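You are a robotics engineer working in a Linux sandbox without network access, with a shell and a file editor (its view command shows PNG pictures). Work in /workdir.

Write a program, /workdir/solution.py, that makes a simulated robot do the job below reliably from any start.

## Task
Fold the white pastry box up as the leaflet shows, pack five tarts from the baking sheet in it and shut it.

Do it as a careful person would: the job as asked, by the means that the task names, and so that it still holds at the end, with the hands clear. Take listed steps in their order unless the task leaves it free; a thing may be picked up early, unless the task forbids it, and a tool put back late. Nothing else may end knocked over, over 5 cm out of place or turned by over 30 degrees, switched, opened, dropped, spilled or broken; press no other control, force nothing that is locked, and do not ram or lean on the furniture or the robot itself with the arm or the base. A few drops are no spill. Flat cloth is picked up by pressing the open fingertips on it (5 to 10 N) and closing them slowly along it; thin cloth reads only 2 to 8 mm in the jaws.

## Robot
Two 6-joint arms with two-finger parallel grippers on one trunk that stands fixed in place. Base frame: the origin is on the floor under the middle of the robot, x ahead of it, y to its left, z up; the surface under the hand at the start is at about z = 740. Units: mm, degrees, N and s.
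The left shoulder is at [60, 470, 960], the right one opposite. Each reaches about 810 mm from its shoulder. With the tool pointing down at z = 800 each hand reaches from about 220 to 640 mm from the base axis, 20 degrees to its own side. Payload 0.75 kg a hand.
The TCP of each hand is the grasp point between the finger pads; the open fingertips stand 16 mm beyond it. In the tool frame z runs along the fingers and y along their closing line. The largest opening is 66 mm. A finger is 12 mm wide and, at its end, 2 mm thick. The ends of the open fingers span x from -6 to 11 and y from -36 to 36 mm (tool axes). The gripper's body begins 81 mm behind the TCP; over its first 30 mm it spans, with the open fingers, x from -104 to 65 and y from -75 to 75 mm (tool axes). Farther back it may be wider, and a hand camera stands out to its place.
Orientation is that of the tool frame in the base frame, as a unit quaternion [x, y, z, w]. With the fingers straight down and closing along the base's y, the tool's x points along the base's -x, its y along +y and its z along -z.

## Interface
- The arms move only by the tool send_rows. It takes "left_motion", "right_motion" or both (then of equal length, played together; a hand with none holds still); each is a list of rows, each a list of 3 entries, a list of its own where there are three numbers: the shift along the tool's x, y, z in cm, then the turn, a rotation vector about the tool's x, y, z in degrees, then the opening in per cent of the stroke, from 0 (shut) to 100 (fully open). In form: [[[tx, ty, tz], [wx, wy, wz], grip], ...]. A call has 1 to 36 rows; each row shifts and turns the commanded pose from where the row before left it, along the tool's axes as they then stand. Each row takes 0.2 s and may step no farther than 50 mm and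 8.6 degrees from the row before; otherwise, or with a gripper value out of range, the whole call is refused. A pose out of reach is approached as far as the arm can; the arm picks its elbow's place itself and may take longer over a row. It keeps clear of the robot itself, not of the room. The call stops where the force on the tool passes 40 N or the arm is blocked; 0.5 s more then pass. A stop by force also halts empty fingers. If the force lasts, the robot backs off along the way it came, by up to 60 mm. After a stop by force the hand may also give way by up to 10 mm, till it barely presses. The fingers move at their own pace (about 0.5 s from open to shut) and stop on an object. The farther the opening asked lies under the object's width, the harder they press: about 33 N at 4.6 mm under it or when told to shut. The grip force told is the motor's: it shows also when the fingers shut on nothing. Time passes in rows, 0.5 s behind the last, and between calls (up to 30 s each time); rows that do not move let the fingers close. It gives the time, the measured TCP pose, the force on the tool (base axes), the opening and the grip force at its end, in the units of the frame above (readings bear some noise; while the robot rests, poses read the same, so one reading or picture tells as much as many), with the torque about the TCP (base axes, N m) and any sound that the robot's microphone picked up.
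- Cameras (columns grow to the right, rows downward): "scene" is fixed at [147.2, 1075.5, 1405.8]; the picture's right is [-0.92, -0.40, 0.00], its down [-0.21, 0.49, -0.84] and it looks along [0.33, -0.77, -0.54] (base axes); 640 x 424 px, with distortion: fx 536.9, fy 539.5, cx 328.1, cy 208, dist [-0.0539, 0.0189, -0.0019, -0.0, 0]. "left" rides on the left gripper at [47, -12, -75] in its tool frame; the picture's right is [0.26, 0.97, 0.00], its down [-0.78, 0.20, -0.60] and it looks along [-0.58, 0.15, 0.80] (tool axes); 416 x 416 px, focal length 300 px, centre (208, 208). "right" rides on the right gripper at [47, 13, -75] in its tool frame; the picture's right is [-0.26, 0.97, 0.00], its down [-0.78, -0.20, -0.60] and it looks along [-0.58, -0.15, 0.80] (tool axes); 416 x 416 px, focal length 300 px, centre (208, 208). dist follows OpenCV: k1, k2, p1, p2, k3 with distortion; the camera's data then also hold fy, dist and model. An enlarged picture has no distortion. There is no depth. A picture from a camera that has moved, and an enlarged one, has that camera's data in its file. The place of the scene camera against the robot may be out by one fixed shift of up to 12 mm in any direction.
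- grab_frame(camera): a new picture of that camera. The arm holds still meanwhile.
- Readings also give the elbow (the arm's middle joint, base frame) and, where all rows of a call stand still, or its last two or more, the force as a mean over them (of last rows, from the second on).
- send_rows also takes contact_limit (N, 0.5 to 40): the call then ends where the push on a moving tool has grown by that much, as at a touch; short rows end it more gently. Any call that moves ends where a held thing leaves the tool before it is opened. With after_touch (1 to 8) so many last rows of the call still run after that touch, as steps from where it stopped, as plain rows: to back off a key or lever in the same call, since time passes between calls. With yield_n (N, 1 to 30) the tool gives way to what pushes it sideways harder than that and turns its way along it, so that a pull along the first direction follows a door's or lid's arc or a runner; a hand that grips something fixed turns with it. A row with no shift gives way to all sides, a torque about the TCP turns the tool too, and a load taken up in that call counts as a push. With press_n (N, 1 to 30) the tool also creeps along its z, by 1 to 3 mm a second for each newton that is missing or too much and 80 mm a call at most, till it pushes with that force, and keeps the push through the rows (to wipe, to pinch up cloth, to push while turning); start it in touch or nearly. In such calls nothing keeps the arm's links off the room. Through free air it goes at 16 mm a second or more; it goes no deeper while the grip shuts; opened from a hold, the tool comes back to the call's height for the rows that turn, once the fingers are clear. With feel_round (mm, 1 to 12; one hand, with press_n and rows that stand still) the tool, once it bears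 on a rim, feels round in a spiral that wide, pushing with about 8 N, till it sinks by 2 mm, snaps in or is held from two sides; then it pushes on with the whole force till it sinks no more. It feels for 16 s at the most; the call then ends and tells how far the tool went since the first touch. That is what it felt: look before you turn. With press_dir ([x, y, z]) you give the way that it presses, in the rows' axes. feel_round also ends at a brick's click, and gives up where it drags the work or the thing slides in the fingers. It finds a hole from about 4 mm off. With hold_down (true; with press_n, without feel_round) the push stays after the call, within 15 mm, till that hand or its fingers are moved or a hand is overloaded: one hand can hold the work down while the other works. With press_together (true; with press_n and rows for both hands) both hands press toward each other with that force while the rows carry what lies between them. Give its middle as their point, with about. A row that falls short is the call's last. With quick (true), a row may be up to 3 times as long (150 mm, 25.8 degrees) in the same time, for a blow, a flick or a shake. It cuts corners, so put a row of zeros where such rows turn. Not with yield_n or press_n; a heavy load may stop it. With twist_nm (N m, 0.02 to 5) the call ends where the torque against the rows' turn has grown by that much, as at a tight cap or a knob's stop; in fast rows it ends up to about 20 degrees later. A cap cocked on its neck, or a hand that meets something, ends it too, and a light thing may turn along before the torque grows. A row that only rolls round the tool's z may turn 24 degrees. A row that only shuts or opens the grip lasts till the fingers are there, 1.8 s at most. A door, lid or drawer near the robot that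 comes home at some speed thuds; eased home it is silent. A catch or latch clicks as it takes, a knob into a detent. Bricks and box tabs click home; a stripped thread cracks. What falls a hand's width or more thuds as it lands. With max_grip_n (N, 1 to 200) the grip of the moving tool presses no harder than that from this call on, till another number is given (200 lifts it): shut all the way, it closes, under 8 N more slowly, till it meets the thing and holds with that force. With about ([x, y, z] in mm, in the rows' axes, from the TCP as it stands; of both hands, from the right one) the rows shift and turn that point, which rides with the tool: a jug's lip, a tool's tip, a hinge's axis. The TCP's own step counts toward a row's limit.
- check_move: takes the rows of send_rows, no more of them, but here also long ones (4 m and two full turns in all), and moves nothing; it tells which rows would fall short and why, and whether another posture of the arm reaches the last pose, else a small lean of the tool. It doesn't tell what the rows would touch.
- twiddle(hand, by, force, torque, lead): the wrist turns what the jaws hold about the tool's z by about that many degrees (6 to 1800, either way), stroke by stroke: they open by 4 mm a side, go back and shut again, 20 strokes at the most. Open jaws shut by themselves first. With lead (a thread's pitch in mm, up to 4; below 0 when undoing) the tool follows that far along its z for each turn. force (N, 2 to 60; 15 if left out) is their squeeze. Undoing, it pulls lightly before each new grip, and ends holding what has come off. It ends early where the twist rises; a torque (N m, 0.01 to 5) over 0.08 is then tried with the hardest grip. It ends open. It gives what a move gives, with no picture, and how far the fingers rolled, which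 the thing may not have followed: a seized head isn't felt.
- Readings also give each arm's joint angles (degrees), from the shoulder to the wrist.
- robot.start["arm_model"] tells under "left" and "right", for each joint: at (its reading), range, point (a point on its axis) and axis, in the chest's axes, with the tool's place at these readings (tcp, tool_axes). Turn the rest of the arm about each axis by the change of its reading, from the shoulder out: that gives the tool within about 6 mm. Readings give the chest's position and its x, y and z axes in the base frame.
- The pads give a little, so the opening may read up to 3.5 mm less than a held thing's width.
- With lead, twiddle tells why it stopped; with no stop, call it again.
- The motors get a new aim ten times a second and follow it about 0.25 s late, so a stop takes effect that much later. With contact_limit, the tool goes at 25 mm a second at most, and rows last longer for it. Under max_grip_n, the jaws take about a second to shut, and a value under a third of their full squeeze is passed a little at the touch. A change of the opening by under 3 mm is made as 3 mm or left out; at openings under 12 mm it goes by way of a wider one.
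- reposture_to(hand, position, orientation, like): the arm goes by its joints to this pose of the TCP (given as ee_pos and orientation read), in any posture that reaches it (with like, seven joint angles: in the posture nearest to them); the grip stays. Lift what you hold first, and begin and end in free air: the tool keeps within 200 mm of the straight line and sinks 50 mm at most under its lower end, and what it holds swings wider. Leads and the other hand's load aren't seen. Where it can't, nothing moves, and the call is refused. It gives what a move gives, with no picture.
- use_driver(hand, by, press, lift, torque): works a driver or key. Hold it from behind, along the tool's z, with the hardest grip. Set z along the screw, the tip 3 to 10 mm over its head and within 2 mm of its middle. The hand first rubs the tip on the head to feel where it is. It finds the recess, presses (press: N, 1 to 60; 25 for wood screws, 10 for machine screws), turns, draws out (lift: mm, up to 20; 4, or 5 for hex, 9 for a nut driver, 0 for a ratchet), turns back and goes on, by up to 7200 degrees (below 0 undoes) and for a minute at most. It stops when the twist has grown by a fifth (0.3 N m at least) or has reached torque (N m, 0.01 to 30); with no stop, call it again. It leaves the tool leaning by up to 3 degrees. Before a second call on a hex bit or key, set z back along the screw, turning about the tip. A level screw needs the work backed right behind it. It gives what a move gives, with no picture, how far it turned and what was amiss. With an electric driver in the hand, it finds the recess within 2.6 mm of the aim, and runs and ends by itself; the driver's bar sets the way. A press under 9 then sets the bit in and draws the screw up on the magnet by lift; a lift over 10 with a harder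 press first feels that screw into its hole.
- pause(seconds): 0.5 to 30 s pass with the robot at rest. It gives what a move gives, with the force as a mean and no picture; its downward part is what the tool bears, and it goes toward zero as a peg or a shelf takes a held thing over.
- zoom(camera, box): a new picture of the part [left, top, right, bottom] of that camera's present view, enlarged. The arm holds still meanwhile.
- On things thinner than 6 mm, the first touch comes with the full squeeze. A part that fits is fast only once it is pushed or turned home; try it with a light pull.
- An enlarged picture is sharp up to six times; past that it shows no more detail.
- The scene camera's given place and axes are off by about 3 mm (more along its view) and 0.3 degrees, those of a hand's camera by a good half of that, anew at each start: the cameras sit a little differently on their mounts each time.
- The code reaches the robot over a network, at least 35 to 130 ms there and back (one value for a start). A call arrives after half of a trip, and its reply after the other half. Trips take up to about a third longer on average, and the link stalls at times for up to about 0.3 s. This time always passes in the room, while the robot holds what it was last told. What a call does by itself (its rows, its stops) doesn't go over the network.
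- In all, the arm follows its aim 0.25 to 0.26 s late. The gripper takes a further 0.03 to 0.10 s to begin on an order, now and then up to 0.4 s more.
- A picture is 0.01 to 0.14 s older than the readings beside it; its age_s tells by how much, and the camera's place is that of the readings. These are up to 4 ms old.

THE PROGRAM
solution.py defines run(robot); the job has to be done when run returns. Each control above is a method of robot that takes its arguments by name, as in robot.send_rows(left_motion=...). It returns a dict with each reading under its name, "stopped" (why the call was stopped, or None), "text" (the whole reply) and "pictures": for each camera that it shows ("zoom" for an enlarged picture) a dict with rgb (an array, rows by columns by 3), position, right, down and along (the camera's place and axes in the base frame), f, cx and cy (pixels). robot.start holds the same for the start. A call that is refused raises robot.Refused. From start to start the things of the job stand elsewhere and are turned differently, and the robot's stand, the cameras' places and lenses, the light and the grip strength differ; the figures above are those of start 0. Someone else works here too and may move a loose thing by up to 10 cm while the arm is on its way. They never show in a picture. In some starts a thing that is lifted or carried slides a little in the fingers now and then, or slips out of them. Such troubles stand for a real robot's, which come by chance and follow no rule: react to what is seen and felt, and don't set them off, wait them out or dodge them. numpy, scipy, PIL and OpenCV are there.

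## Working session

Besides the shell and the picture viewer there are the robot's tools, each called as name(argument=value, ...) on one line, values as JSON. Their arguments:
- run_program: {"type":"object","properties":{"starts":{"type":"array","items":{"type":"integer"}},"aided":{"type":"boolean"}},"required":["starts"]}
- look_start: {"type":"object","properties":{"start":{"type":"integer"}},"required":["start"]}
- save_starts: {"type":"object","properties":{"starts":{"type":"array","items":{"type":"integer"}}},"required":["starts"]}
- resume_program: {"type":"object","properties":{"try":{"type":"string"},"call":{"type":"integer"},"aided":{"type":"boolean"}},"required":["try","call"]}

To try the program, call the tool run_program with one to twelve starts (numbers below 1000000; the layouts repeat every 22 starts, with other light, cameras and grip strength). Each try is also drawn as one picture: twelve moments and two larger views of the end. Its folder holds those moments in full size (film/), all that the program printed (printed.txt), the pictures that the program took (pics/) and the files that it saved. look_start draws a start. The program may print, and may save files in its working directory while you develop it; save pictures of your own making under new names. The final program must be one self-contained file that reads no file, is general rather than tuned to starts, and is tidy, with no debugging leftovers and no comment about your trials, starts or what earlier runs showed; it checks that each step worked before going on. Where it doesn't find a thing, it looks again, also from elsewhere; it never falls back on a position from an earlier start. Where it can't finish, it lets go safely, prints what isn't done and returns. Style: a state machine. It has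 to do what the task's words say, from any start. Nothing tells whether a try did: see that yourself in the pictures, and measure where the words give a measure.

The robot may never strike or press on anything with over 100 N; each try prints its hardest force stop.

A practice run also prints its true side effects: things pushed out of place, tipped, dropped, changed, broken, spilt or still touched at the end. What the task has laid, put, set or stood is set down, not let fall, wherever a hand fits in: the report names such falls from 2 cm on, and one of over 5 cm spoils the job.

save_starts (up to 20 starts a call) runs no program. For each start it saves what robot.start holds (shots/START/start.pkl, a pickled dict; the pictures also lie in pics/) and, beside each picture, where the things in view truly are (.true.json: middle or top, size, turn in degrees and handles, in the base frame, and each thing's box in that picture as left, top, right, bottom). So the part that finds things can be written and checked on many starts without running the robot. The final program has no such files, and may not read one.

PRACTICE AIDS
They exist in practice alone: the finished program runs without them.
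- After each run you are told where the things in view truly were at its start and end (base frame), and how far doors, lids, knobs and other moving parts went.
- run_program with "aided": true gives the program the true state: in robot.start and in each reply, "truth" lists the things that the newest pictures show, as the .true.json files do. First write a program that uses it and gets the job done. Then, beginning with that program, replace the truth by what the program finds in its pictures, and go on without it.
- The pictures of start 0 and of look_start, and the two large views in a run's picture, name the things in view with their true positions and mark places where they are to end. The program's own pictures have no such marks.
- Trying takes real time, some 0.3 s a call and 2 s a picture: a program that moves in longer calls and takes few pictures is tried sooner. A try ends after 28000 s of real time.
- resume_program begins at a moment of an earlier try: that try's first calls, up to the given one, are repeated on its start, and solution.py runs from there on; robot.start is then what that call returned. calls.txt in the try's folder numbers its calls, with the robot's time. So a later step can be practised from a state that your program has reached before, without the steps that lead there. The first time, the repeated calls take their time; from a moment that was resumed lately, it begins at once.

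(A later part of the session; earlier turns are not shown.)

```bash
cd /workdir && sed -n 1,260p src/d_hands.py
```

```text
# ---------------------------------------------------------------- what the hands can do

FINGER = (FULL_GAP + TIP_THICKNESS) / 2
DOUBLE_WALL = ('front', 'top', 'inner')
OUTLOOKS = [{'left': tool(-24, 12, -24), 'right': tool(100, 20, 90)},
            {'left': tool(-70, 22, -70), 'right': tool(40, 25, 40)}]


def span(first, last, step):
    """Even steps of at most this size from the first value (left out) to the last."""
    return np.linspace(first, last, int(abs(last - first) / step) + 2)[1:]


def touch(frame, point, turn, push=(0, 0, 0), opening=None, offset=0.0):
    """A stop with the fingertips, or the one at this offset along the closing line, on a point of the frame."""
    tip = np.array([TIP_X, offset, TIP_Z])
    return Stop(frame @ pose(point - turn @ tip, turn), opening, frame[:3, :3] @ push, tip)


def reaching(hand, point, yaw=0, least=0):
    """The tool's turn that leans away from the shoulder just enough to reach a point near the table."""
    way = point[:2] - (60, 470 * SIGN[hand])
    return tool(yaw, max(least, np.degrees(np.arcsin(np.clip((np.linalg.norm(way) - 550) / 216, 0, 1)))), bearing(way))


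def crease_frame(box, name, along=0.0):
    """A frame on a crease of the floor: x runs along the crease, y outward and z up."""
    axis = AXES[INDEX[name]]
    return box @ from_axes(PIVOTS[INDEX[name]] + along * np.abs(axis), axis, np.cross((0, 0, 1), axis), (0, 0, 1))


def polar(angle, radial, tangential=0.0):
    """In a crease's frame: so far along a panel that stands at this angle, and so far toward its inner face."""
    return np.r_[0, radial * unit(angle) + tangential * unit(angle + 90)]


class Hands(Rig):
    """Moves of both hands at the box."""

    def __init__(self, robot):
        super().__init__(robot)
        self.holding, self.locked = None, False

    @property
    def box(self):
        return self.belief.box_pose()

    def way_out(self, hand, mm=90):
        """Ease off, draw the fingers out, go up to this height over the table, then away from the other hand."""
        place = self.bound_for(hand)
        clear = pose((0, 0, 6)) @ place
        height = max(0, TABLE + mm - clear[2, 3])
        drawn = clear @ pose((0, 0, -min(height, 60)))
        up = pose((0, 0, clear[2, 3] + height - drawn[2, 3])) @ drawn
        return [place, clear, drawn, up, pose((0, SIGN[hand] * np.clip(130 - SIGN[hand] * up[1, 3], 0, 90), 0)) @ up]

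    def rise(self):
        self.holding = None
        mm = 225 if self.belief.angle('back') > 25 else 125
        self.play({hand: self.plan(hand, self.way_out(hand, mm), tolerance=np.inf) for hand in HANDS})

    def focus(self):
        """The part of the box that matters at this stage of the folding."""
        if self.belief.angle('back') > 25:
            return (0, 0, 20) if self.belief.angle('lid') > 45 else (60, 0, 60)
        return (130, 0, 0) if self.belief.angle('inner') > 80 else (0, 0, 0)

    def inspect(self):
        """Stand back and look with all cameras, and from elsewhere too if something stays in doubt."""
        self.rise()
        target, shots = apply(self.box, self.focus()), []
        for turns in OUTLOOKS:
            self.approach({hand: self.viewpoint(hand, turns[hand], target, 330) for hand in HANDS}, FULL_GAP)
            self.rejoin()
            shots += [self.view('left'), self.view('right'), self.close_up(target, 260)]
            found = self.belief.search(shots)
            if found and all(map(self.belief.sure, PANELS)):
                return
        if not found:
            raise Trouble('the box is not in sight')

    def grasp(self, name, tip, way, flip=1, off=0.0, opening=None, **angles):
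        """A stop with the fingers on both faces of a panel, pointing along it to a place given in the flat blank."""
        folded = np.array([angles.get(other, self.belief.angle(other)) for other in PANELS])
        z, y = np.r_[unit(way), 0], np.array([0, 0, flip])
        turn = np.array([np.cross(y, z), y, z]).T
        return touch(self.box @ panel_frames(folded)[INDEX[name]], np.r_[tip, 0] - off * z, turn, opening=opening)

    def hold(self, hand, spot, press, turn):
        """Pin the floor to the table with the shut fingers."""
        def at(w, push=0):
            return touch(pose(apply(self.box, (*spot, 0))), (0, 0, w), turn, (0, 0, -push))
        self.approach({hand: at(110).place}, 0)
        self.move(hand, at(12))
        self.settle(hand)
        self.move(hand, at(3), at(3, press), mm=5)
        self.holding = hand

    def work(self, hand, stops, mm=5, **options):
        """Move one hand through these stops while the holding hand leans against its push."""
        plans = {hand: self.plan(hand, stops, mm)}
        if self.holding:
            arm, place = self.arms[self.holding], self.bound_for(self.holding)
            plans[self.holding] = [(arm.goal, Stop(place, push=np.r_[-0.65 * wrench[:2], arm.wrench[2]]).wrench, 0)
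                                   for _, wrench, _ in plans[hand]]
        self.play(plans, **options)

    def drag(self, spots, goal, press=9):
        """Press the fingertips on these spots of the card and slide the box to the goal pose."""
        def at(hand, frame, w, force=(0, 0, 0), beyond=np.zeros(3)):
            point = apply(frame, (*spots[hand], w)) + beyond
            return touch(np.eye(4), point, reaching(hand, point, least=18 * (len(spots) - 1)), force, 0)
        box, down = self.box, np.array([0, 0, -press])
        ways = {hand: apply(goal, (*spot, 0)) - apply(box, (*spot, 0)) for hand, spot in spots.items()}
        push = {hand: down + 0.3 * press * way / (np.linalg.norm(way) + 1) for hand, way in ways.items()}
        self.approach({hand: at(hand, box, 100).place for hand in spots}, 0)
        self.together({hand: [at(hand, box, 14)] for hand in spots})
        self.together({hand: [at(hand, box, 2.5), at(hand, box, 2.5, down)] for hand in spots}, 5)
        frames = [box] + between(box, goal, 10 if len(spots) == 1 else 5, 2)
        self.together({hand: [at(hand, frame, 2.5, push[hand]) for frame in frames] for hand in spots}, 15)
        beyond = dict.fromkeys(spots, np.zeros(3))
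        for _ in range(3):
            lag = {hand: (apply(goal, (*spot, 0)) - self.tip(hand)) * (1, 1, 0) for hand, spot in spots.items()}
            self.probe(f'dragged {[l.round() for l in lag.values()]}')
            if max(map(np.linalg.norm, lag.values())) < 4:
                break
            beyond = {hand: np.clip(beyond[hand] + lag[hand], -25, 25) for hand in spots}
            self.together({hand: [at(hand, goal, 2.5, push[hand], beyond[hand])] for hand in spots}, 5)
        self.together({hand: [at(hand, goal, 2.5, down), at(hand, goal, 14)] for hand in spots}, 8)
        self.belief.expect_box(*goal[:2, 3], bearing(goal[:2, 0]), 8, 4 if len(spots) > 1 else 12)

    def aside(self, hand):
        self.travel({hand: pose((300, 270 * SIGN[hand], 970), tool(-30 * SIGN[hand]))})

    def slide_box(self, x, y):
        """Slide the box toward a place with its lid pointing ahead: from afar with one hand, else with both."""
        here, heading = self.box[:3, 3], bearing(self.box[:2, 0])
        if np.hypot(here[0] - x, here[1] - y) > 70 or abs(heading) < 3:
            self.aside('right')
            spot = (0, 0) if self.belief.angle('sideL') > 30 else (30, 0)
            self.drag({'left': spot}, pose((x, y, here[2]), rz(heading)))
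        else:
            hand = 'left' if heading > 0 else 'right'
            self.drag({hand: (160, 60 * SIGN[hand]), OTHER[hand]: (-15, -35 * SIGN[hand])}, pose((x, y, here[2])))

    def poke(self, hand, frame, turn, finger, way):
        """Lift a panel by the friction of one open fingertip on its edge, along a way of places, forces, openings."""
        def at(point, force=(0, 0, 0), opening=FULL_GAP):
            return touch(frame, np.array(point, float), turn, force, opening, finger * opening / 2)
        length, push = way[0][0][1], way[0][1][1]
        if np.linalg.norm(self.bound_for(hand)[:3, 3] - at((0, length, 0)).place[:3, 3]) > 50:
            self.approach({hand: at((0, length + 5, 100)).place}, FULL_GAP)
        self.move(hand, at((0, length + 5, 10)))
        self.settle(hand)
        self.move(hand, at((0, length + 5, -1)), at((0, length + 5, -1), (0, 0, -4)), mm=4)
        self.work(hand, [at((0, length, -1), (0, push, w)) for w in np.r_[-4:1.6:0.5]]
                  + [at((0, length, w), (0, push, 1.5)) for w in range(3)])
        stops = [at(*step) for step in way[1:]]
        self.work(hand, stops, 9)
        self.probe('poked')

    def pin(self, hand, frame, inside):
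        """Have the other hand pin the blank down so far inside a crease."""
        self.aside(hand)
        self.hold(OTHER[hand], apply(inv(self.box) @ frame, (0, -inside, 0))[:2], 16, tool(0, 28, 75 * SIGN[hand]))

    def lift_edge(self, hand, name, along, length, inside):
        """Break a crease by lifting its panel's edge. The panel springs back, but leaves room for a finger."""
        sign, frame = SIGN[hand], crease_frame(self.box, name, along)
        share = np.interp(self.belief.angle(name), (4, 16), (1, 0.7))
        way = [(polar(a, length, -1),
                (0, share * np.interp(a, (25, 60), (-14, -9)), np.interp(a, (0, 25, 50), (1.5, 2, 0))))
               for a in np.r_[0, 5:19:3, 22:58:5]]
        self.pin(hand, frame, inside)
        self.belief.expect_angle(name, 26, 14)
        self.poke(hand, frame, tool(90 - 90 * sign, 9, -90), sign,
                  way + [(polar(57, length + 6), (0, 0, 0)), (polar(47, length + 18), (0, 0, 0))])

    def push_over(self, hand, name, along, length, inside, last, forces, dwell):
        """Get a fingertip behind a slightly raised panel, push it over to the last angle and keep it there a while."""
        sign, frame, radius, first = SIGN[hand], crease_frame(self.box, name, along), length - 11, 23

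        def at(point, force=(0, 0, 0)):
            return touch(frame, np.array(point, float), tool(90 - 90 * sign, 50, -90), force, FULL_GAP, sign * FINGER)
        self.pin(hand, frame, inside)
        self.travel({hand: at((0, length + 35, 90)).place}, FULL_GAP)
        self.move(hand, at((0, length + 21, 30)), at((0, length + 15, 7)))
        self.settle(hand)
        self.work(hand, [at((0, length + 15, 5)), at((0, length - 5, 5))], 12)
        self.belief.expect_angle(name, 78, 22)
        over = [at(polar(a, radius, -4), polar(a, 0, np.interp(a, (first, 58, 130, last), forces)))
                for a in span(first, last, 7)]
        back = [at(polar(a, radius, -4)) for a in span(last - 8, 78, 10)]
        self.work(hand, over + over[-1:] * round(dwell / ROW_TIME) + back, 6)
        self.work(hand, [at(polar(78, radius, -4) + (0, 28, w)) for w in (12, 47)], 10)
        self.probe('over')

    def turn_ears(self, ears):
        """Pinch two ears at opposite corners; each hand turns its ear in while the other steadies the box."""
        def at(hand, angle, back=0, opening=None):
            end, side = 1 if 'B' in ears[hand] else -1, SIGN[hand]
            return self.grasp(ears[hand], (106 * end, 126.5 * side), (12 * end - 90) * side, -end * side, back, opening,
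                              **{ears[hand]: angle})
        angles = {hand: self.belief.angle(ears[hand]) for hand in HANDS}
        self.travel({hand: at(hand, angles[hand], 95).place for hand in HANDS}, 28)
        self.together({hand: [at(hand, angles[hand], 24)] for hand in HANDS})
        self.settle(*HANDS, mm=2.5)
        self.together({hand: [at(hand, angles[hand])] for hand in HANDS}, 10)
        self.grip(HANDS, 0)
        self.probe('pinched')
        for hand, back in zip(HANDS, (72, 94)):
            self.move(hand, *[at(hand, a) for a in span(angles[hand], 158, 7.8)], degrees=8)
            self.wait(5)
            self.probe(ears[hand])
            self.move(hand, *[at(hand, a) for a in span(158, back, 7.8)], degrees=8)
            self.belief.expect_angle(ears[hand], 70, 24)
        self.move('left', *[at('left', a) for a in span(72, 94, 7.8)], degrees=8)
        self.grip(HANDS, 24)
        self.together({hand: [at(hand, 94, 70)] for hand in HANDS}, 20)

    def raise_front(self):
        """Lift the front's free edge twice: a little to break its crease, then till the wall stands upright."""
        def edge(a, below=0):
            bend = np.interp(a, (0, 12, 25, 45), (0, 9, 12, 6))
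            return polar(a, 45) + polar(a + bend, 7) + polar(a + 1.9 * bend, 42.8, -1) - (0, 0, below)
        self.aside('left')
        self.hold('right', (14, -18), 12, tool(-90, 28, 100))
        frame, turn = crease_frame(self.box, 'front', 15), tool(180, 9, -90)
        self.poke('left', frame, turn, -1, [(edge(a), (0, -9.5, 0)) for a in np.r_[0:23:1.5]]
                  + [(edge(a), (0, -a / 2.5, 0)) for a in (18, 14, 10)] + [((0, 100, 14), (0, 0, 0))])
        self.poke('left', frame, turn, -1,
                  [(edge(a, np.interp(a, (0, 3, 50, 85), (0, 5, 8, 16))),
                    (0, -np.interp(a, (25, 50), (6.5, 4)), np.interp(a, (25, 40), (1.5, 0))),
                    np.interp(a, (30, 70), (FULL_GAP, 24))) for a in np.r_[0, 4:28:2.5, 29:90:4]])
        self.wait(3)
        self.probe('up')
        self.work('left', [touch(frame, point, turn, (0, 0, 0), 24, -12)
                           for point in (edge(70, 14), edge(50, 10), edge(45) + (0, 10, 10))], 12)
        self.belief.expect_angle('front', 35, 20)

    def expect_angles(self, names, angles, spreads):
        for expectation in zip(names, angles, spreads):
            self.belief.expect_angle(*expectation)

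    def roll_front(self):
        """Push the inner wall over with one fingertip, then squeeze it against the other till its tabs click."""
        frame, slant = crease_frame(self.box, 'front', 26), ry(10) @ tool(180)

        def at(front, top, inner, way=0, push=0, off=0):
            point = polar(front, 45) + polar(front + top, 7) + polar(front + top + inner, 32, -1.5 - off)
            lean = np.interp(front + top + inner, (50, 90, 135, 160, 180), (12, 30, 20, 10, 0))
            opening = 46 if front + top + inner < 205 else min(46, 10 - point[1])
            return touch(frame, point, rx(-lean) @ slant, polar(way, push), opening, opening / 2 + 1.2)

        def astride(front, radius, lean, push=0, off=0):
            return touch(frame, polar(front, radius, -2.7 - off), rx(-lean) @ slant, polar(180, push), 38, -20.2)
        start, *bent = map(self.belief.angle, DOUBLE_WALL)
        downward = [(70, 13), (90, 13), (98, 24), (98, 36), (98, 47)]
```

```bash
cd /workdir && cat src/f_job.py
```

```text
# ---------------------------------------------------------------- the job

WORK_PLACE, FRONT_PLACE, WING_PLACE, PACK_PLACE = (385, 30, 0), (435, 18, 0), (275, 10, 0), (370, -100, 90)
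PARKING = np.array([465.0, -298.0, TABLE])
# the tool's yaw, lean and the lean's bearing, then the place looked at in the box frame and its distance
CALIBRATION = {'left': [(-20, 0, 0, 0, 0, 300), (20, 20, 180, -40, 40, 220), (-60, 10, -60, 120, -40, 230),
                        (-100, 15, -100, 0, -60, 230), (30, 20, -90, -20, -20, 250), (0, 0, 0, 0, -60, 170)],
               'right': [(75, 25, 70, 0, -40, 380), (30, 30, 70, 60, -80, 260), (120, 25, 70, -30, -60, 280),
                         (75, 15, 70, -30, -110, 260)]}
SIDES, WINGS = {'left': 'sideL', 'right': 'sideR'}, {'left': 'wingL', 'right': 'wingR'}
EAR_PAIRS = [{'left': 'earFL', 'right': 'earBR'}, {'left': 'earBL', 'right': 'earFR'}]


class Job(Packer):
    """The state machine.

    A state tells whether its goal shows as reached. If not, it makes one attempt, looks at the outcome and is
    entered again.
    """
    # state: what it is to bring about, and how often it may be entered
    STATES = {
        'calibrate': ('finding the box', 4),
        'clear': ('moving the baking sheet aside', 6),
        'place': ('sliding the blank between the hands', 8),
        'sides': ('raising the sides', 14),
        'ears': ('turning in the ears', 7),
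        'front': ('raising the front wall', 9),
        'roll': ('rolling the inner wall into its slots', 6),
        'wings': ("folding the lid's wings", 15),
        'back': ('raising the back wall', 7),
        'flap': ("folding the lid's flap", 5),
        'pack': ('packing five tarts', 16),
        'shut': ('shutting the lid', 6),
        'make_room': ("pushing the box off the baking sheet's place", 5),
        'put_back': ('putting the baking sheet back', 6),
    }

    def __init__(self, robot):
        super().__init__(robot)
        self.calibrated = self.seated = self.lost = False
        self.to_do, self.home = list(self.STATES), None

    def run(self):
        while self.to_do:
            if not any(self.enter(self.to_do[0]) for _ in range(self.STATES[self.to_do[0]][1])):
                print('Not done:', '; '.join(self.STATES[state][0] for state in self.to_do))
                break
            self.to_do.pop(0)
        self.withdraw()

    def enter(self, state):
        try:
            if self.lost:
                self.recover()
            return getattr(self, state)()
        except (Trouble, self.robot.Refused) as trouble:
            print(f'While {self.STATES[state][0]}: {trouble}')
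            self.lost = True

    def let_go(self):
        self.holding = None
        place, self.taken_from = self.taken_from, None
        if place is not None and self.holds_tart():
            self.lower(place)
        self.play({hand: [(arm.goal, np.zeros(6), min(FULL_GAP, arm.gap + 22))] * 2 for hand, arm in self.arms.items()},
                  max_grip_n=NO_LIMIT)

    def recover(self):
        """Let go of everything and find the box again."""
        self.let_go()
        self.rise()
        if self.calibrated:
            if max(self.belief.angles) < 15:
                self.find_flat_box()
            self.inspect()
        self.lost = False

    def withdraw(self):
        try:
            self.let_go()
            self.rise()
            for hand in HANDS:
                self.aside(hand)
        except (Trouble, self.robot.Refused) as trouble:
            print(f'While withdrawing: {trouble}')

    def stands(self, name, least):
        return self.belief.sure(name) and self.belief.angle(name) >= least

    def lies_at(self, x, y, heading, mm=16):
        turned = wrapped(bearing(self.box[:2, 0]) - heading)
        return np.linalg.norm(self.box[:2, 3] - (x, y)) < mm and abs(turned) < mm / 3

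    def find_flat_box(self):
        for camera in ('scene', 'left', 'right'):
            shot = self.view(camera)
            place, share = find_blank(shot[0], self.belief.camera_pose(*shot))
            if share > 0.2:
                self.belief.expect_box(*place, 8, 3)
                if self.belief.survey([shot]):
                    return
        raise Trouble('the blank is not in sight')

    def calibrate(self):
        """Find the blank, and learn each arm's errors from several views of it."""
        if self.calibrated:
            return True
        self.swing('right', pose((330, -250, 980), tool(20)))
        self.swing('left', pose((280, 330, 1000), tool(-20)))
        self.find_flat_box()
        for hand, views in CALIBRATION.items():
            seen = 0
            for yaw, lean, toward, u, v, distance in views:
                target = apply(self.box, (u, v, 0))
                self.move(hand, self.viewpoint(hand, tool(yaw, lean, toward), target, distance), mm=42)
                if not self.look(hand):
                    self.find_flat_box()
                    seen -= not self.look(hand)
                seen += 1
            self.aside(hand)
            if seen < 3:
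                raise Trouble(f'the {hand} camera does not make out the blank')
        self.calibrated = True

    def sheet_lies_at(self, goal):
        off = to_twist(inv(goal) @ self.sheet)
        return np.linalg.norm(off[:2]) < 13 and abs(np.degrees(off[5])) < 6

    def clear(self):
        """The sheet lies where the box has to be folded: slide it aside, with its long side pointing ahead."""
        tarts = self.see_sheet()
        if not self.sheet_moved:
            self.home = self.sheet
        goal = pose(PARKING, rz(90 if self.sheet[1, 0] > 0 else -90))
        if self.sheet_lies_at(goal):
            return True
        self.slide_sheet(tarts, [pose((self.sheet[:3, 3] + PARKING) / 2, self.sheet[:3, :3]), goal])

    def bring(self, place):
        if self.stands('sideR', 80) and self.stands('earFR', 60):
            self.carry(*place)
        else:
            self.slide_box(*place[:2])
        self.inspect()

    def place(self):
        return self.lies_at(*WORK_PLACE) or self.bring(WORK_PLACE)

    def sides(self):
        for hand, name in SIDES.items():
            if not self.stands(name, 80):
                if not self.lies_at(*WORK_PLACE, 26):
                    return self.bring(WORK_PLACE)
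                if self.stands(name, 19):
                    for ear in ('earF', 'earB'):
                        self.belief.expect_angle(ear + name[-1], -25, 17)
                    self.push_over(hand, name, -10, 45, 131, 156, (2, 6, 6, 12), 6.5)
                else:
                    self.lift_edge(hand, name, -10, 45, 131)
                return self.inspect()
        return True

    def ears(self):
        for pair in EAR_PAIRS:
            if not all(self.stands(name, 76) for name in pair.values()):
                if not self.lies_at(*WORK_PLACE, 30):
                    return self.bring(WORK_PLACE)
                self.turn_ears(pair)
                return self.inspect()
        return True

    def front(self):
        if self.stands('front', 30):
            return True
        if not self.lies_at(*FRONT_PLACE):
            return self.bring(FRONT_PLACE)
        self.raise_front()
        self.inspect()

    def roll(self):
        if self.seated:
            return True
        if not self.lies_at(*FRONT_PLACE, 30):
            return self.bring(FRONT_PLACE)
        if self.locked:
            self.seat_front()
            self.seated = True
        else:
            self.roll_front()
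            self.inspect()

    def wings(self):
        for hand, name in WINGS.items():
            if not self.stands(name, 85):
                if not self.lies_at(*WING_PLACE, 22):
                    return self.bring(WING_PLACE)
                if self.stands(name, 22):
                    self.push_over(hand, name, 185, 36.7, 92, 168, (2, 8.5, 9, 13), 3 if self.stands(name, 70) else 0.6)
                else:
                    self.lift_edge(hand, name, 185, 36.7, 120)
                return self.inspect()
        return True

    def back(self):
        if self.stands('back', 30):
            return True
        if not self.lies_at(*PACK_PLACE):
            return self.bring(PACK_PLACE)
        self.raise_lid()
        self.inspect()

    def flap(self):
        if self.stands('flap', 30):
            return True
        if not self.lies_at(*PACK_PLACE, 24):
            return self.bring(PACK_PLACE)
        self.fold_flap()
        self.inspect()

    def pack(self):
        """Look into the tray, then move one tart: first one that lies amiss in it, else one from outside."""
        self.aside('left')
        shot = self.look_down(self.box[:2, 3], 330)
        self.belief.doubt_box(4, 2)
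        if not self.belief.survey([shot]):
            raise Trouble('the box has moved')
        if not self.lies_at(*PACK_PLACE, 30):
            return self.bring(PACK_PLACE)
        inside = [tart for tart in self.tarts_in(shot, self.box[:2, 3]) if in_tray(self.box, tart)]
        places = apply(self.box, SLOTS * (1, 1, 0))[:, :2]
        apart = np.linalg.norm(places[:, None] - np.reshape(inside, (1, -1, 2)), axis=2)
        amiss = [tart for tart, off in zip(inside, apart.T) if off.min() >= 9]
        camera = self.belief.camera_pose(*shot)
        free = np.array([slot for slot, place, off in zip(SLOTS, places, apart)
                         if (off >= 9).all() and (amiss or not pastry_near(shot[0], camera, place))])
        if not len(free) or len(inside) >= 5 and all(in_tray(self.box, tart, 33) for tart in amiss):
            return True
        tarts = inside if amiss else self.find_loose_tarts()
        tart = amiss[0] if amiss else min(tarts, key=lambda tart: tart[1])
        if self.pick(tart, [other for other in tarts if other is not tart], free[0, 2] + bearing(self.box[:2, 0])):
            self.lower(touch(self.box, np.r_[free[0, :2], TART_GRIP - self.box[2, 3]], tool(free[0, 2])).place)

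    def find_loose_tarts(self):
        for target in (self.sheet[:2, 3], (520, -170), (330, -260), (560, -300), (520, -40)):
            tarts = [tart for tart in self.tarts_in(self.look_down(np.asarray(target, float)), target)
                     if not in_tray(self.box, tart)]
            if tarts:
                return tarts
        raise Trouble('no tart is in sight')

    def shut(self):
        """The shut lid shows little against the walls, an open one shows plainly."""
        back, lid = self.belief.angle('back'), self.belief.angle('lid')
        if back >= 80 and back + lid >= 173:
            return True
        if back + lid >= 158:
            self.travel({'right': self.on_top(130).place}, 38)
            self.press_lid()
        elif not self.lies_at(*PACK_PLACE, 34):
            return self.bring(PACK_PLACE)
        elif self.belief.sure('lid'):
            self.shut_lid()
        self.inspect()

    def make_room(self):
        edge = apply(self.home, [(*SHEET * (a, b), 0) for a in (1, -1) for b in (1, -1)])[:, 1].max()
        short = edge + 25 - apply(self.box, [(-76, v, 0) for v in (-101, 101)])[:, 1].min()
        if short < 12:
            return True
        self.push_box(short)
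        self.inspect()

    def put_back(self):
        tarts = self.see_sheet()
        if self.sheet_lies_at(self.home):
            return True
        self.slide_sheet(tarts, [pose((self.sheet[:3, 3] + self.home[:3, 3]) / 2, self.home[:3, :3]), self.home])


def run(robot):
    Job(robot).run()
```

```bash
cd /workdir && sed -n 260,494p src/d_hands.py
```

```text
        downward = [(70, 13), (90, 13), (98, 24), (98, 36), (98, 47)]
        if sum(bent) < 60:
            first = at(start, 0, 0, off=20)
            ways = [([at(a, 0, 0, a + 90, 3.5, off=3) for a in span(start, 88, 5)], 12),
                    ([at(90, *step) for step in ((6, 5, 200, 3.5), (11, 9, 220, 6), (20, 13, 232, 8),
                                                 (32, 13, 243, 8), (50, 13, 256, 6))], 3)]
        else:
            first, downward = astride(start, 47, 32, off=4), downward[2:]
            ways = [([astride(a, 37, 32, 4) for a in span(start, 90, 5)] + [astride(90, 34, 0, 3)], 5)]
        self.aside('left')
        self.hold('right', (35, -10), 14, tool(-120, 26, 105))
        self.travel({'left': pose((0, 0, 60)) @ first.place}, first.opening)
        self.move('left', first)
        self.expect_angles(DOUBLE_WALL, (50, *bent), (20, 20, 20))
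        self.heard = ''
        for way in ways:
            self.work('left', *way)
        self.probe('upright')
        self.holding, push = None, 5
        self.move('right', *self.way_out('right'))
        self.expect_angles(DOUBLE_WALL, (50, 55, 58), (10, 3.9, 3.9))
        for top, inner in downward:
            push = np.clip(push + 0.6 * (self.tip('left') - apply(self.bound_for('left'), TIP))[2], 0, 18)
            self.move('left', at(90, top, inner, 270, push), mm=3)
        self.grip(['left'], 0, 4)
        self.probe('squeezed')
        for squeeze in (13, 14, 12) * 4:
            try:
                self.push_tabs_home(frame, squeeze)
            except Trouble as trouble:
                print(f'While pushing the tabs home: {trouble}')
            if 'click' in self.heard:
                break
        self.grip(['left'], 26, 2, max_grip_n=NO_LIMIT)
        if 'click' not in self.heard:
            self.move('left', *[at(90, *step, off=2) for step in ((98, 47), (98, 24), (70, 13), (32, 13))], mm=6)
            raise Trouble('the tabs did not click')
        self.expect_angles(DOUBLE_WALL, (90, 86, 94), (2, 2, 2))
        self.locked = True
        self.move('left', touch(frame, np.array([0, -3.5, 70]), tool(180)), mm=15)

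    def push_tabs_home(self, frame, squeeze):
        """Pinch both front walls low down and slide the fingers down on them."""
        def at(w, push=0):
            return touch(frame, np.array([0, -7, w]), tool(180), (0, 0, -push))
        self.grip(['left'], 26, 2, max_grip_n=NO_LIMIT)
        self.move('left', at(8), mm=3)
        self.settle('left', mm=1)
        self.grip(['left'], 0, 6)
        self.grip(['left'], 0, 3, max_grip_n=squeeze)
        self.move('left', at(6, 2 * squeeze + 2))
        self.wait(1)
        self.move('left', at(8))

    def seat_front(self):
        """Press on top of the double wall, so that its tabs go all the way into their slots."""
        def at(w, push=0):
            return touch(self.box, np.array([-69, 0, w]), tool(30), (0, 0, -push), 0)
        self.aside('left')
        self.travel({'right': at(110).place}, 0)
        self.move('right', at(56))
        self.settle('right')
        self.move('right', at(46), at(46, 20), mm=5)
        self.wait(3)
        self.probe('seated')
        self.move('right', at(46), at(110))

    def carry(self, x, y, heading):
        """Take the box by its right wall and slide it to this place."""
        box, goal, wall = self.box, pose((x, y, TABLE + HALF_CARD), rz(heading)), self.belief.angle('sideR')

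        def at(frame, height, opening=None):
            point = np.array([0, -99 - height * unit(wall)[0], height])
            return touch(frame, point, tool(0, 90 - wall, 90), opening=opening)
        self.aside('left')
        self.approach({'right': at(box, 110).place}, 30)
        self.move('right', at(box, 55))
        self.settle('right')
        self.move('right', at(box, 27), mm=10)
        self.grip(['right'], 0, 2)
        self.move('right', *[at(frame, 27) for frame in between(box, goal, 14, 4)])
        self.settle('right')
        self.grip(['right'], 30)
        self.move('right', at(goal, 110))
        self.belief.expect_box(x, y, heading, 5, 3)

    def pinch_front(self):
        """Take the tray by its double wall. Gives the pose of that grasp."""
        def at(w):
            return touch(self.box, np.array([-70.5, 35, w]), tool(-90))
        self.approach({'right': at(110).place}, 34)
        self.move('right', at(56))
        self.settle('right')
        self.move('right', at(18), mm=10)
        self.grip(['right'], 0, 2)
        return at(18).place

    def expect_lid(self, *angles):
        self.expect_angles(('back', 'lid', 'flap'), angles, (4.2, 4.2, 7))

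    def raise_lid(self):
        """Tip the tray to get a finger under the lid's end, then swing lid and back wall up together."""
        frame, reach, last = crease_frame(self.box, 'back', -30), 205, 106

        def at(point, force=(0, 0, 0)):
            return touch(frame, np.array(point, float), tool(0, 50, -90), force, FULL_GAP, FINGER)
        self.approach({'left': at((0, reach + 70, 90)).place}, FULL_GAP)
        self.move('left', at((0, reach + 50, 9)))
        grasp = self.pinch_front()
        self.move('right', self.tipped(7) @ grasp, degrees=2)
        self.probe('tipped')
        self.move('left', at((0, reach - 18, 9)), mm=15)
        self.move('right', Stop(grasp, push=(0, 0, -7)), degrees=2)
        self.holding = 'right'
        self.probe('scooped')
        self.expect_lid(44, 6)
        self.work('left', [at(polar(a, reach - 18, -2), polar(a, 0, 1.5)) for a in span(3, last, 4)], 20)
        self.probe('raised')
        self.wait(5)
        self.work('left', [at(polar(a, reach - 18, -2)) for a in span(last, 40, 6)] + [at(polar(40, reach + 40))], 25)
        self.holding = None
        self.move('right', grasp)
        self.grip(['right'], 34)

    def tipped(self, degrees):
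        """The move that tips the tray forward over its front edge."""
        edge = self.box @ pose((-75.5, 0, -HALF_CARD))
        return edge @ pose(turn=ry(-degrees)) @ inv(edge)

    def fold_flap(self):
        """Pinch the flap in the air and turn it about its crease while the other hand holds the tray."""
        def at(back, lid, flap, off=0, opening=None):
            return self.grasp('flap', (266, 10), 194, -1, off, opening, back=back, lid=lid, flap=flap)
        now = np.array([self.belief.angle(name) for name in ('back', 'lid', 'flap')])
        folded, rest = np.array([22, 10, 95]), np.array([42, 12, 45])
        self.approach({'left': at(*now, 70).place}, FULL_GAP)
        grasp = self.pinch_front()
        self.move('right', Stop(grasp, push=(0, 0, -7)))
        self.move('left', at(*now), mm=15)
        self.grip(['left'], 0, 2)
        self.probe('pinched')
        self.expect_lid(44, 6, 45)
        self.move('left', *[at(*step) for step in np.r_[np.linspace(now, folded, 20), np.linspace(folded, rest, 12)]])
        self.grip(['left'], FULL_GAP)
        self.move('left', at(*rest, 60))
        self.move('right', grasp)
        self.grip(['right'], 34)

    def shut_lid(self):
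        """Bring the lid down from behind, squeeze the flap in between both hands and press the lid home."""
        frame = crease_frame(self.box, 'back')

        def on_lid(back, lid, push=0, off=0):
            point = polar(back, 45.5) + polar(lid, 85, -1.5 - off)
            lean = np.interp(lid, (55, 110, 150), (70, 66, 58))
            return touch(frame, point, tool(90, lean, -90), polar(lid + 90, push), 50)

        def behind(y, z, push=0):
            return touch(frame, np.array([0, y, z]), tool(90, 40, -90), (0, -push, 0), 50)

        def in_front(y, z, opening=0):
            return touch(frame, np.array([0, y, z]), tool(0, 45, 90), opening=opening)

        def astride(lid, flap, push=0, above=0):
            point = polar(90, 45.5) + polar(lid, 137.5) + polar(lid + flap, 24, -1.5) + (0, 0, above)
            lean = lid - 90 - np.degrees(np.arccos((24 * unit(flap)[1] + 2) / 38))
            return touch(frame, point, tool(0, lean, 90), (0, push, -1.5 * (not above)), 38, -19)

        def flap_felt():
            left, right = (apply(inv(frame) @ self.at(hand), TIP - (0, y, 0)) for hand, y in zip(HANDS, (0, 19)))
            beyond_lid = np.hypot(left[1] - right[1] - 5.3, right[2] - 45.5) - 141
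            return np.degrees(np.arccos(np.clip(beyond_lid / 24, -1, 1)))
        back, flap = self.belief.angle('back'), min(self.belief.angle('flap'), 46)
        lid = back + self.belief.angle('lid')
        first = on_lid(back, lid, off=18)
        ready = pose(70 * frame[:3, 1]) @ first.place
        self.approach({'left': pose((0, 0, 120)) @ ready, 'right': in_front(-170, 110).place}, 50)
        self.together({'left': [ready, first], 'right': [in_front(-162, 36)]})
        self.settle(*HANDS)
        self.move('right', in_front(-151, 36), mm=4)
        self.probe('behind')
        self.expect_lid(52, 52, 40)
        upright, self.holding = (lid, max(108, lid + 12)), 'right'
        self.work('left', [on_lid(np.interp(a, upright, (back, 88)), a, np.interp(a, upright, (0, 2.5)))
                           for a in span(lid, 152, 4)], 10)
        self.probe('lowered')
        self.holding = None
        self.together({'left': [on_lid(88, 152, 2)],
                       'right': [in_front(-152, 36), in_front(-185, 40), in_front(-195, 115, 38)]}, 15)
        self.move('right', astride(157, flap, above=35))
        self.settle('right')
        self.probe('above')
        self.move('right', astride(157, flap + 4), mm=6)
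        self.probe('astride')
        self.move('left', on_lid(88, 152, off=14), behind(30, 85), behind(22, 33), mm=15)
        self.settle('left')
        self.move('left', behind(4, 33), mm=5)
        self.probe('backed')
        way, push = span(flap + 4, 100, 5), 2.3
        for _ in range(4):
            self.together({'left': [behind(4, 33, push)], 'right': [astride(157, a, push) for a in way]}, 9)
            self.probe(f'flap {flap_felt():.0f} push {push:.1f}')
            if flap_felt() > 94:
                break
            way, push = [100], push + 0.1 * (101 - flap_felt())
        self.move('right', astride(164, 100, push), astride(171, 100, push), mm=4)
        self.probe(f'in {flap_felt():.0f}')
        self.together({'left': [behind(4, 33), behind(14, 33)], 'right': [astride(171, 96), self.on_top(64)]}, 6)
        self.probe('eased')
        self.press_lid()

    def on_top(self, height, push=0):
        frame = crease_frame(self.box, 'back')
        return touch(frame, np.array([0, -105, height]), tool(0, -14, 90), (0, 0, -push), 38, 19)

    def press_lid(self):
        """Press the lid down till it lies level with the walls, and let its crease settle there."""
        self.move('right', self.on_top(64))
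        self.move('right', self.on_top(51.5, 3.5), mm=3)
        self.probe('home')
        self.wait(4)
        self.move('right', self.on_top(51.5), self.on_top(70), mm=5)
        self.expect_lid(87, 91, 87)

    def push_box(self, mm):
        """Push the shut box back by its front wall with two fingertips."""
        box = self.box

        def at(u, w, push=0):
            return touch(box, np.array([u, 0, w]), tool(0, 42, 0), (push, 0, 0), FULL_GAP)
        self.aside('left')
        self.approach({'right': at(-100, 110).place}, FULL_GAP)
        self.move('right', at(-95, 24))
        self.move('right', at(-80, 24), at(mm - 80, 24, 1), at(mm - 100, 26), mm=12)
        self.belief.expect_box(*apply(box, (mm, 0, 0))[:2], bearing(box[:2, 0]), 10, 6)
```

```bash
cd /workdir && cat dev/h.py; echo ------; cat dev/b.sh; echo ------; cat dev/reg.py; echo -----; cat dev/reg2.py; echo ----; cat dev/ed.py; ls dev; ls runs | tail -40
```

```text
# ---- dev harness
import pickle, time, os, glob, traceback
np.set_printoptions(precision=1,suppress=True,linewidth=220)
def log(*a):
    with open('log.txt','a') as f: print(*a,file=f)
class Counted:
    def __init__(s,r): s.r=r; s.n=0; s.start=r.start; s.Refused=r.Refused; s.truth=[]; s.known={}; G[0]=s
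    def __getattr__(s,k):
        def f(**kw):
            out=getattr(s.r,k)(**kw); s.n+=1
            if out.get('pictures') and 'truth' in out:
                s.truth=out['truth']; s.known.update({t['name']:t for t in s.truth})
            snd=[l for l in out.get('text','').split('\n') if not l.startswith(('left_','right_','clock','chest','taken','stops so far')) and 'allow a turn' not in l]
            if snd and k not in('zoom','grab_frame'): log('   >>',s.n,str(snd)[:230])
            return out
        return f
TN={'sideL':'left side','sideR':'right side','earFL':'left front ear','earFR':'right front ear','earBL':'left back ear','earBR':'right back ear','front':'front wall','top':'wall top','inner':'inner wall','back':'back wall','lid':'lid','flap':'lid flap','wingL':'left lid wing','wingR':'right lid wing'}
def tang(g,n): return g.robot.known.get('white pastry box '+TN[n],{}).get('now',0)
def tbox(g):
    t=g.robot.known.get('white pastry box'); return f"[{t['centre'][0]:.0f},{t['centre'][1]:.0f},{t['yaw']+90:.0f}"+(f",tilt{t['tilt']}]" if t['tilt'] else ']') if t else '[?]'
def tstr(g,names=TN): return tbox(g)+' '+' '.join(f'{n}={tang(g,n):.0f}' for n in names if abs(tang(g,n))>1.5)
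def bstr(g):
    b=g.belief
    return f"box{b.x[b.BOX][[0,1,5]].round()}{tbox(g)} "+' '.join(f'{n}={tang(g,n):.0f}'+(f'(seen {b.angle(n):.0f}{"" if b.sure(n) else "?"})' if abs(b.angle(n)-tang(g,n))>3 or not b.sure(n) else '') for n in TN if max(abs(b.angle(n)),abs(tang(g,n)))>2.5)
_survey=Belief.survey; NPIC=[0]; G=[None]
def overlay(b,shots,h=480):
    ims=[]
    for v,q in shots:
        k=h/v.size[1]; im=cv2.resize((255*(v.rgb/255)**.8).astype(np.uint8),None,fx=k,fy=k,interpolation=cv2.INTER_AREA); _,p,t,o,c=v.edges(b._seen_box(v,q,b.x),b.angles)
        for px in v.pixels(p): cv2.circle(im,tuple(int(a) for a in (px+.5)*k),1,(255,0,0),-1)
        ims.append(im[:h])
    return np.hstack(ims)[...,::-1]
def survey(s,shots):
    NPIC[0]+=1
    if len(shots)>1: pickle.dump(dict(x=s.x.copy(),P=s.P.copy(),mounts=s.mounts,kin={h:k.__dict__ for h,k in s.arms.items()},known=G[0].known,shots=[(v.camera,dict(rgb=v.rgb,position=v.told[:3,3],right=v.told[:3,0],down=v.told[:3,1],along=v.told[:3,2],f=v.focal[0],fy=v.focal[1],cx=v.centre[0]+.5,cy=v.centre[1]+.5),q) for v,q in shots]),open(f'survey{NPIC[0]:03d}.pkl','wb'))
    n=_survey(s,shots); cv2.imwrite(f'fit{NPIC[0]:03d}.jpg',overlay(s,shots))
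    log(f'   survey {NPIC[0]}: {n} of {len(shots)} fit')
    return n
Belief.survey=survey
def mark(g,name):
    b=g.belief; r=g.robot
    pickle.dump(dict(clock=g.reply['clock'],n=r.n,known=r.known,x=b.x,P=b.P,mounts=b.mounts,kin={h:k.__dict__ for h,k in b.arms.items()},arms={h:{k:v for k,v in a.__dict__.items() if k!='kinematics'} for h,a in g.arms.items()},extra={k:v for k,v in g.__dict__.items() if k not in('robot','belief','arms','reply','scene')}),open(f'mark_{name}.pkl','wb'))
    log(f'MARK {name} call {r.n} t={g.reply["clock"]:.0f}',bstr(g))
def restore(robot,run,name,cls=None):
    d=pickle.load(open(glob.glob(f'/workdir/runs/{run}*/mark_{name}.pkl')[0],'rb')); cls=cls or Job
    g=cls.__new__(cls); g.robot=Counted(robot); g.robot.n=d['n']; g.robot.known=d.get('known',{}); g.reply=robot.start; g.heard=''; b=g.belief=Belief.__new__(Belief)
    b.x,b.P,b.mounts,b.arms=d['x'],d['P'],d['mounts'],{}; g.arms={}
    for h in HANDS:
        k=b.arms[h]=Kinematics.__new__(Kinematics); k.__dict__=d['kin'][h]; g.arms[h]=Arm(k); g.arms[h].__dict__.update(d['arms'][h])
    g.__dict__.update(d['extra']); g.scene=View('scene',g.robot.grab_frame(camera='scene')['pictures']['scene'])
    return g
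def which(robot,runs,name):
    """the mark among these runs whose hands stand where this resumed try begins"""
    best=(1e9,None)
    for f in sum([glob.glob(f'/workdir/runs/{r}*/mark_{name}.pkl') for r in runs.split()],[]):
        d=pickle.load(open(f,'rb')); best=min(best,(sum(np.abs(np.degrees(d['arms'][h]['q'])-np.array(robot.start[h+'_joint angles'])[Kinematics.JOINTS]).sum() for h in HANDS),f.split('/')[-2]))
    log('from',best[1],name,round(best[0],1)); return best[1]
def shot(g,tag,pt=(0,0,30),w=170):
    v=g.close_up(apply(g.box,pt),w)[0]
    im=(255*(v.rgb/255)**.7).astype(np.uint8); NPIC[0]+=1; cv2.putText(im,f'{NPIC[0]} {tag}',(5,20),0,.6,(255,255,0),2)
    cv2.imwrite(f'snap{NPIC[0]:03d}.jpg',im[...,::-1])
LAST={}; SHOT=[True]
def probe(g,tag,**k):
    if SHOT[0]: shot(g,tag,**k)
    g.robot.grab_frame(camera='scene')
    Bi=inv(g.box); o=[]
    for h in HANDS:
        a=g.arms[h]
        if g.at(h)[2,3]<860 or np.abs(a.wrench).max()>0: o.append(f"{h[0]}:lag{apply(Bi@g.bound_for(h),(2,0,16))-apply(Bi@g.at(h),(2,0,16))} F{np.array(g.reply[h+'_wrist_force']).round()} g{a.gap:.0f}")
    ch=[n for n in TN if abs(tang(g,n)-LAST.get(n,0))>2.5]; LAST.update({n:tang(g,n) for n in ch})
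    log(f'  {NPIC[0]}',tag,tbox(g),*[f'{n}={tang(g,n):.0f}' for n in ch],*o)
Hands.probe=probe
def step(g,name,f,*a,look=(),**k):
    try: f(*a,**k)
    except Trouble as e: log('TROUBLE',e); g.probe('trouble')
    g.inspect(*look); mark(g,name)
def guarded(f):
    def run(robot):
        try: f(robot)
        except Exception: log(traceback.format_exc()[-700:])
    return run
def keep(g,hand,name):
    v,q=g.view(hand); pickle.dump(dict(pic=dict(rgb=v.rgb,position=v.told[:3,3],right=v.told[:3,0],down=v.told[:3,1],along=v.told[:3,2],f=v.focal[0],cx=208,cy=208),camera=g.belief.camera_pose(v,q),truth=g.robot.truth,gap=g.arms[hand].gap,hand=hand),open(f'keep_{name}.pkl','wb'))
_read=Rig.read
def read(g,reply):
    _read(g,reply)
    with open('tele.pkl','ab') as f:
        for h,a in g.arms.items(): pickle.dump(dict(n=G[0].n,h=h,q=a.q,goal=a.goal,aim=a.kinematics.inverse(a.aim,a.q)[0],w=a.wrench,F=np.r_[reply[h+'_wrist_force'],reply[h+'_ft_torque']],J=a.kinematics.jacobian(a.q)[1],stopped=reply['stopped']),f)
Rig.read=read

_enter=Job.enter; STOP=[None]
class Halt(Exception): pass
def others(g):
    t=g.robot.known.get('baking sheet'); return f"sheet{t['centre'][:2]},{t['yaw']}" if t else ''
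def enter(g,state):
    if state==STOP[0]: raise Halt()
    if G[0].n!=LAST.get('n'): mark(g,str(G[0].n))
    LAST['n']=G[0].n; log('STATE',state,G[0].n,others(g) if state in('clear','place','pack','put_back') else '')
    return _enter(g,state)
Job.enter=enter
import builtins
def print(*a,**k):
    if 'file' in k: builtins.print(*a,**k)
    else: log('PRINT',*a)
def ttarts(g):
    t=g.robot.known['white pastry box']; B=inv(pose(t['centre'],rz(t['yaw']+90)))
    return [(*apply(B,x['centre']).round().astype(int).tolist(),)+((x['tilt'],) if x.get('tilt') else ()) for x in g.robot.truth if x['name']=='tart' and np.linalg.norm(apply(B,x['centre']))<120]
_shut=Job.shut_lid
def shut_lid(g): log('TARTS',LAST.get('tarts')); _shut(g)
Job.shut_lid=shut_lid
_ld=Packer.look_down
def look_down(g,*a):
    s=_ld(g,*a); NPIC[0]+=1; cv2.imwrite(f'snap{NPIC[0]:03d}.jpg',s[0].rgb[...,::-1])
    if 'white pastry box' in g.robot.known: LAST['tarts']=ttarts(g)
    log(f'  {NPIC[0]} look_down',np.round(a[0]),LAST.get('tarts') or ''); return s
Packer.look_down=look_down
@guarded
def run(robot):
    if robot.start['clock']<1: g=Job(Counted(robot))
    else:
        best=(1e9,)
        for f in sorted(glob.glob('/workdir/runs/*/mark_[0-9]*.pkl'))[-2500:]:
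            d=pickle.load(open(f,'rb'))
            best=min(best,(abs(d.get('clock',0)-robot.start['clock'])*.01+sum(np.abs(np.degrees(d['arms'][h]['q'])-np.array(robot.start[h+'_joint angles'])[Kinematics.JOINTS]).sum() for h in HANDS),f))
        log('from',best); g=restore(robot,best[1].split('/')[-2],best[1].split('mark_')[1][:-4]); HOOK[0](g)
    try: g.run(); log('END',g.reply['clock'],bstr(g),others(g))
    except Halt: mark(g,str(G[0].n)); log('HALT')
HOOK=[lambda g:None]
------
#!/bin/bash
cd /workdir; cat src/[a-f]_* dev/h.py $(for f in "$@"; do echo dev/$f.py; done) > solution.py; python -m py_compile solution.py
------
# reg.py pattern : re-run all saved surveys, list creases that come out wrong or unsure
import sys; sys.path.insert(0,'dev')
from sv import *
from multiprocessing import Pool
def one(f):
    b,shots,known=load(f); doubt=[list(PANELS)[i] for i in b._doubtful()]
    if not doubt: return None
    t=time.time(); n=b.survey(shots); tr=lambda n: known.get('white pastry box '+TN[n],{}).get('now',0)
    bad=[f'{k}={tr(k):.0f}({b.angle(k):.0f}{"" if b.sure(k) else "?"})' for k in TN if abs(b.angle(k)-tr(k))>5 or not b.sure(k)]
    return f[5:-4],n,len(doubt),bad,time.time()-t
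fs=[]; last=None
for f in sorted(glob.glob(f'runs/{sys.argv[1]}*/survey*.pkl')):
    k=pickle.load(open(f,'rb'))['shots'][0][1]['rgb'].sum()
    if k!=last: fs.append(f)
    last=k
R=[r for r in Pool(2).map(one,fs) if r]
for r in R:
    if r[3] or r[1]<2: print(*r[:3],*r[3])
print(len(R),'surveys',np.mean([r[4] for r in R]).round(1),'s')
-----
# raised-lid surveys: truth from the next fresh mark is not needed, the stage tells it
import sys; sys.path.insert(0,'dev')
from sv import *
from multiprocessing import Pool
def one(f):
    b,shots,known=load(f); doubt=[list(PANELS)[i] for i in b._doubtful()]
    if not {'back','lid','flap'}&set(doubt): return None
    if b.angle('lid')>60: b.expect_angle('back',85,10)
    t=time.time(); n=b.survey(shots); tr=lambda n: known.get('white pastry box '+TN[n],{}).get('now',0)
    return f"{f[5:-14]}#{f[-7:-4]} {n}/{len(shots)} "+' '.join(f'{tr(k):.0f}({b.angle(k):.0f}{"" if b.sure(k) else "?"})' for k in ('back','lid','flap'))+f' {time.time()-t:.0f}s'
fs=[]; last=None
for f in sorted(sum([glob.glob(f'runs/{a}*/survey*.pkl') for a in sys.argv[1:]],[])):
    d=pickle.load(open(f,'rb')); k=d['shots'][-3][1]['rgb'].sum()
    if k!=last and not (('065_start10' in f and int(f[-7:-4])>64) or ('065_start0' in f and int(f[-7:-4])>117)): fs.append(f)
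    last=k
for r in Pool(2).imap(one,fs):
    if r: print(r,flush=True)
----
def sub(p,a,b,new):
    s=open(p).read(); assert s.count(a)==1,(a,s.count(a)); i=s.index(a); j=s.index(b,i); open(p,'w').write(s[:i]+new+s[j:])
def rep(p,old,new):
    s=open(p).read(); assert s.count(old)==1,(old,s.count(old)); open(p,'w').write(s.replace(old,new))
A='src/a_geometry.py'; B='src/b_vision.py'; D='src/d_hands.py'; C='src/c_rig.py'; E='src/e_tarts.py'; F='src/f_job.py'
a1.py
a2.py
a3.py
a4.py
a5.py
a6.py
a7.py
b.sh
cal1.pkl
calib.py
col.py
d1.py
d2.py
d3.py
d4.py
d5.py
dry.py
e0.py
e1.py
e10.py
e11.py
e12.py
e13.py
e14.py
e15.py
e16.py
e17.py
e18.py
e19.py
e2.py
e20.py
e21.py
e22.py
e23.py
e24.py
e25.py
e26.py
e27.py
e28.py
e29.py
e3.py
e4.py
e5.py
e6.py
e7.py
e70.py
e8.py
e9.py
ed.py
eq.py
fb.py
final.sh
fold.py
ft.py
geo.py
h.py
k0.py
l.py
lay.pkl
lay.py
lay2.py
lay3.py
leaf.png
m0.png
m1.png
m1.py
mont.py
old_flap.py
old_moves.py
old_shut.py
pk.py
reg.py
reg2.py
rim.py
s.py
share.pkl
share.py
sheet.py
solution_071.py
stitch.py
sv.py
t1.py
tele.py
tl.py
top.png
top.py
top2.py
top3.py
top_raw.png
tp.py
v.png
v0.py
where.py
065_start0
065_start10
065_start12
065_start13
065_start16
065_start17
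065_start2
065_start4
065_start5
065_start6
065_start8
065_start9
066_start0
067_start22
067_start23
067_start24
067_start25
067_start26
067_start29
067_start32
067_start33
067_start36
067_start37
067_start40
067_start41
068_start23
069_start23
070_start23
071_start20
071_start21
071_start27
071_start28
071_start30
071_start31
071_start34
071_start35
071_start38
071_start39
071_start42
071_start43
```

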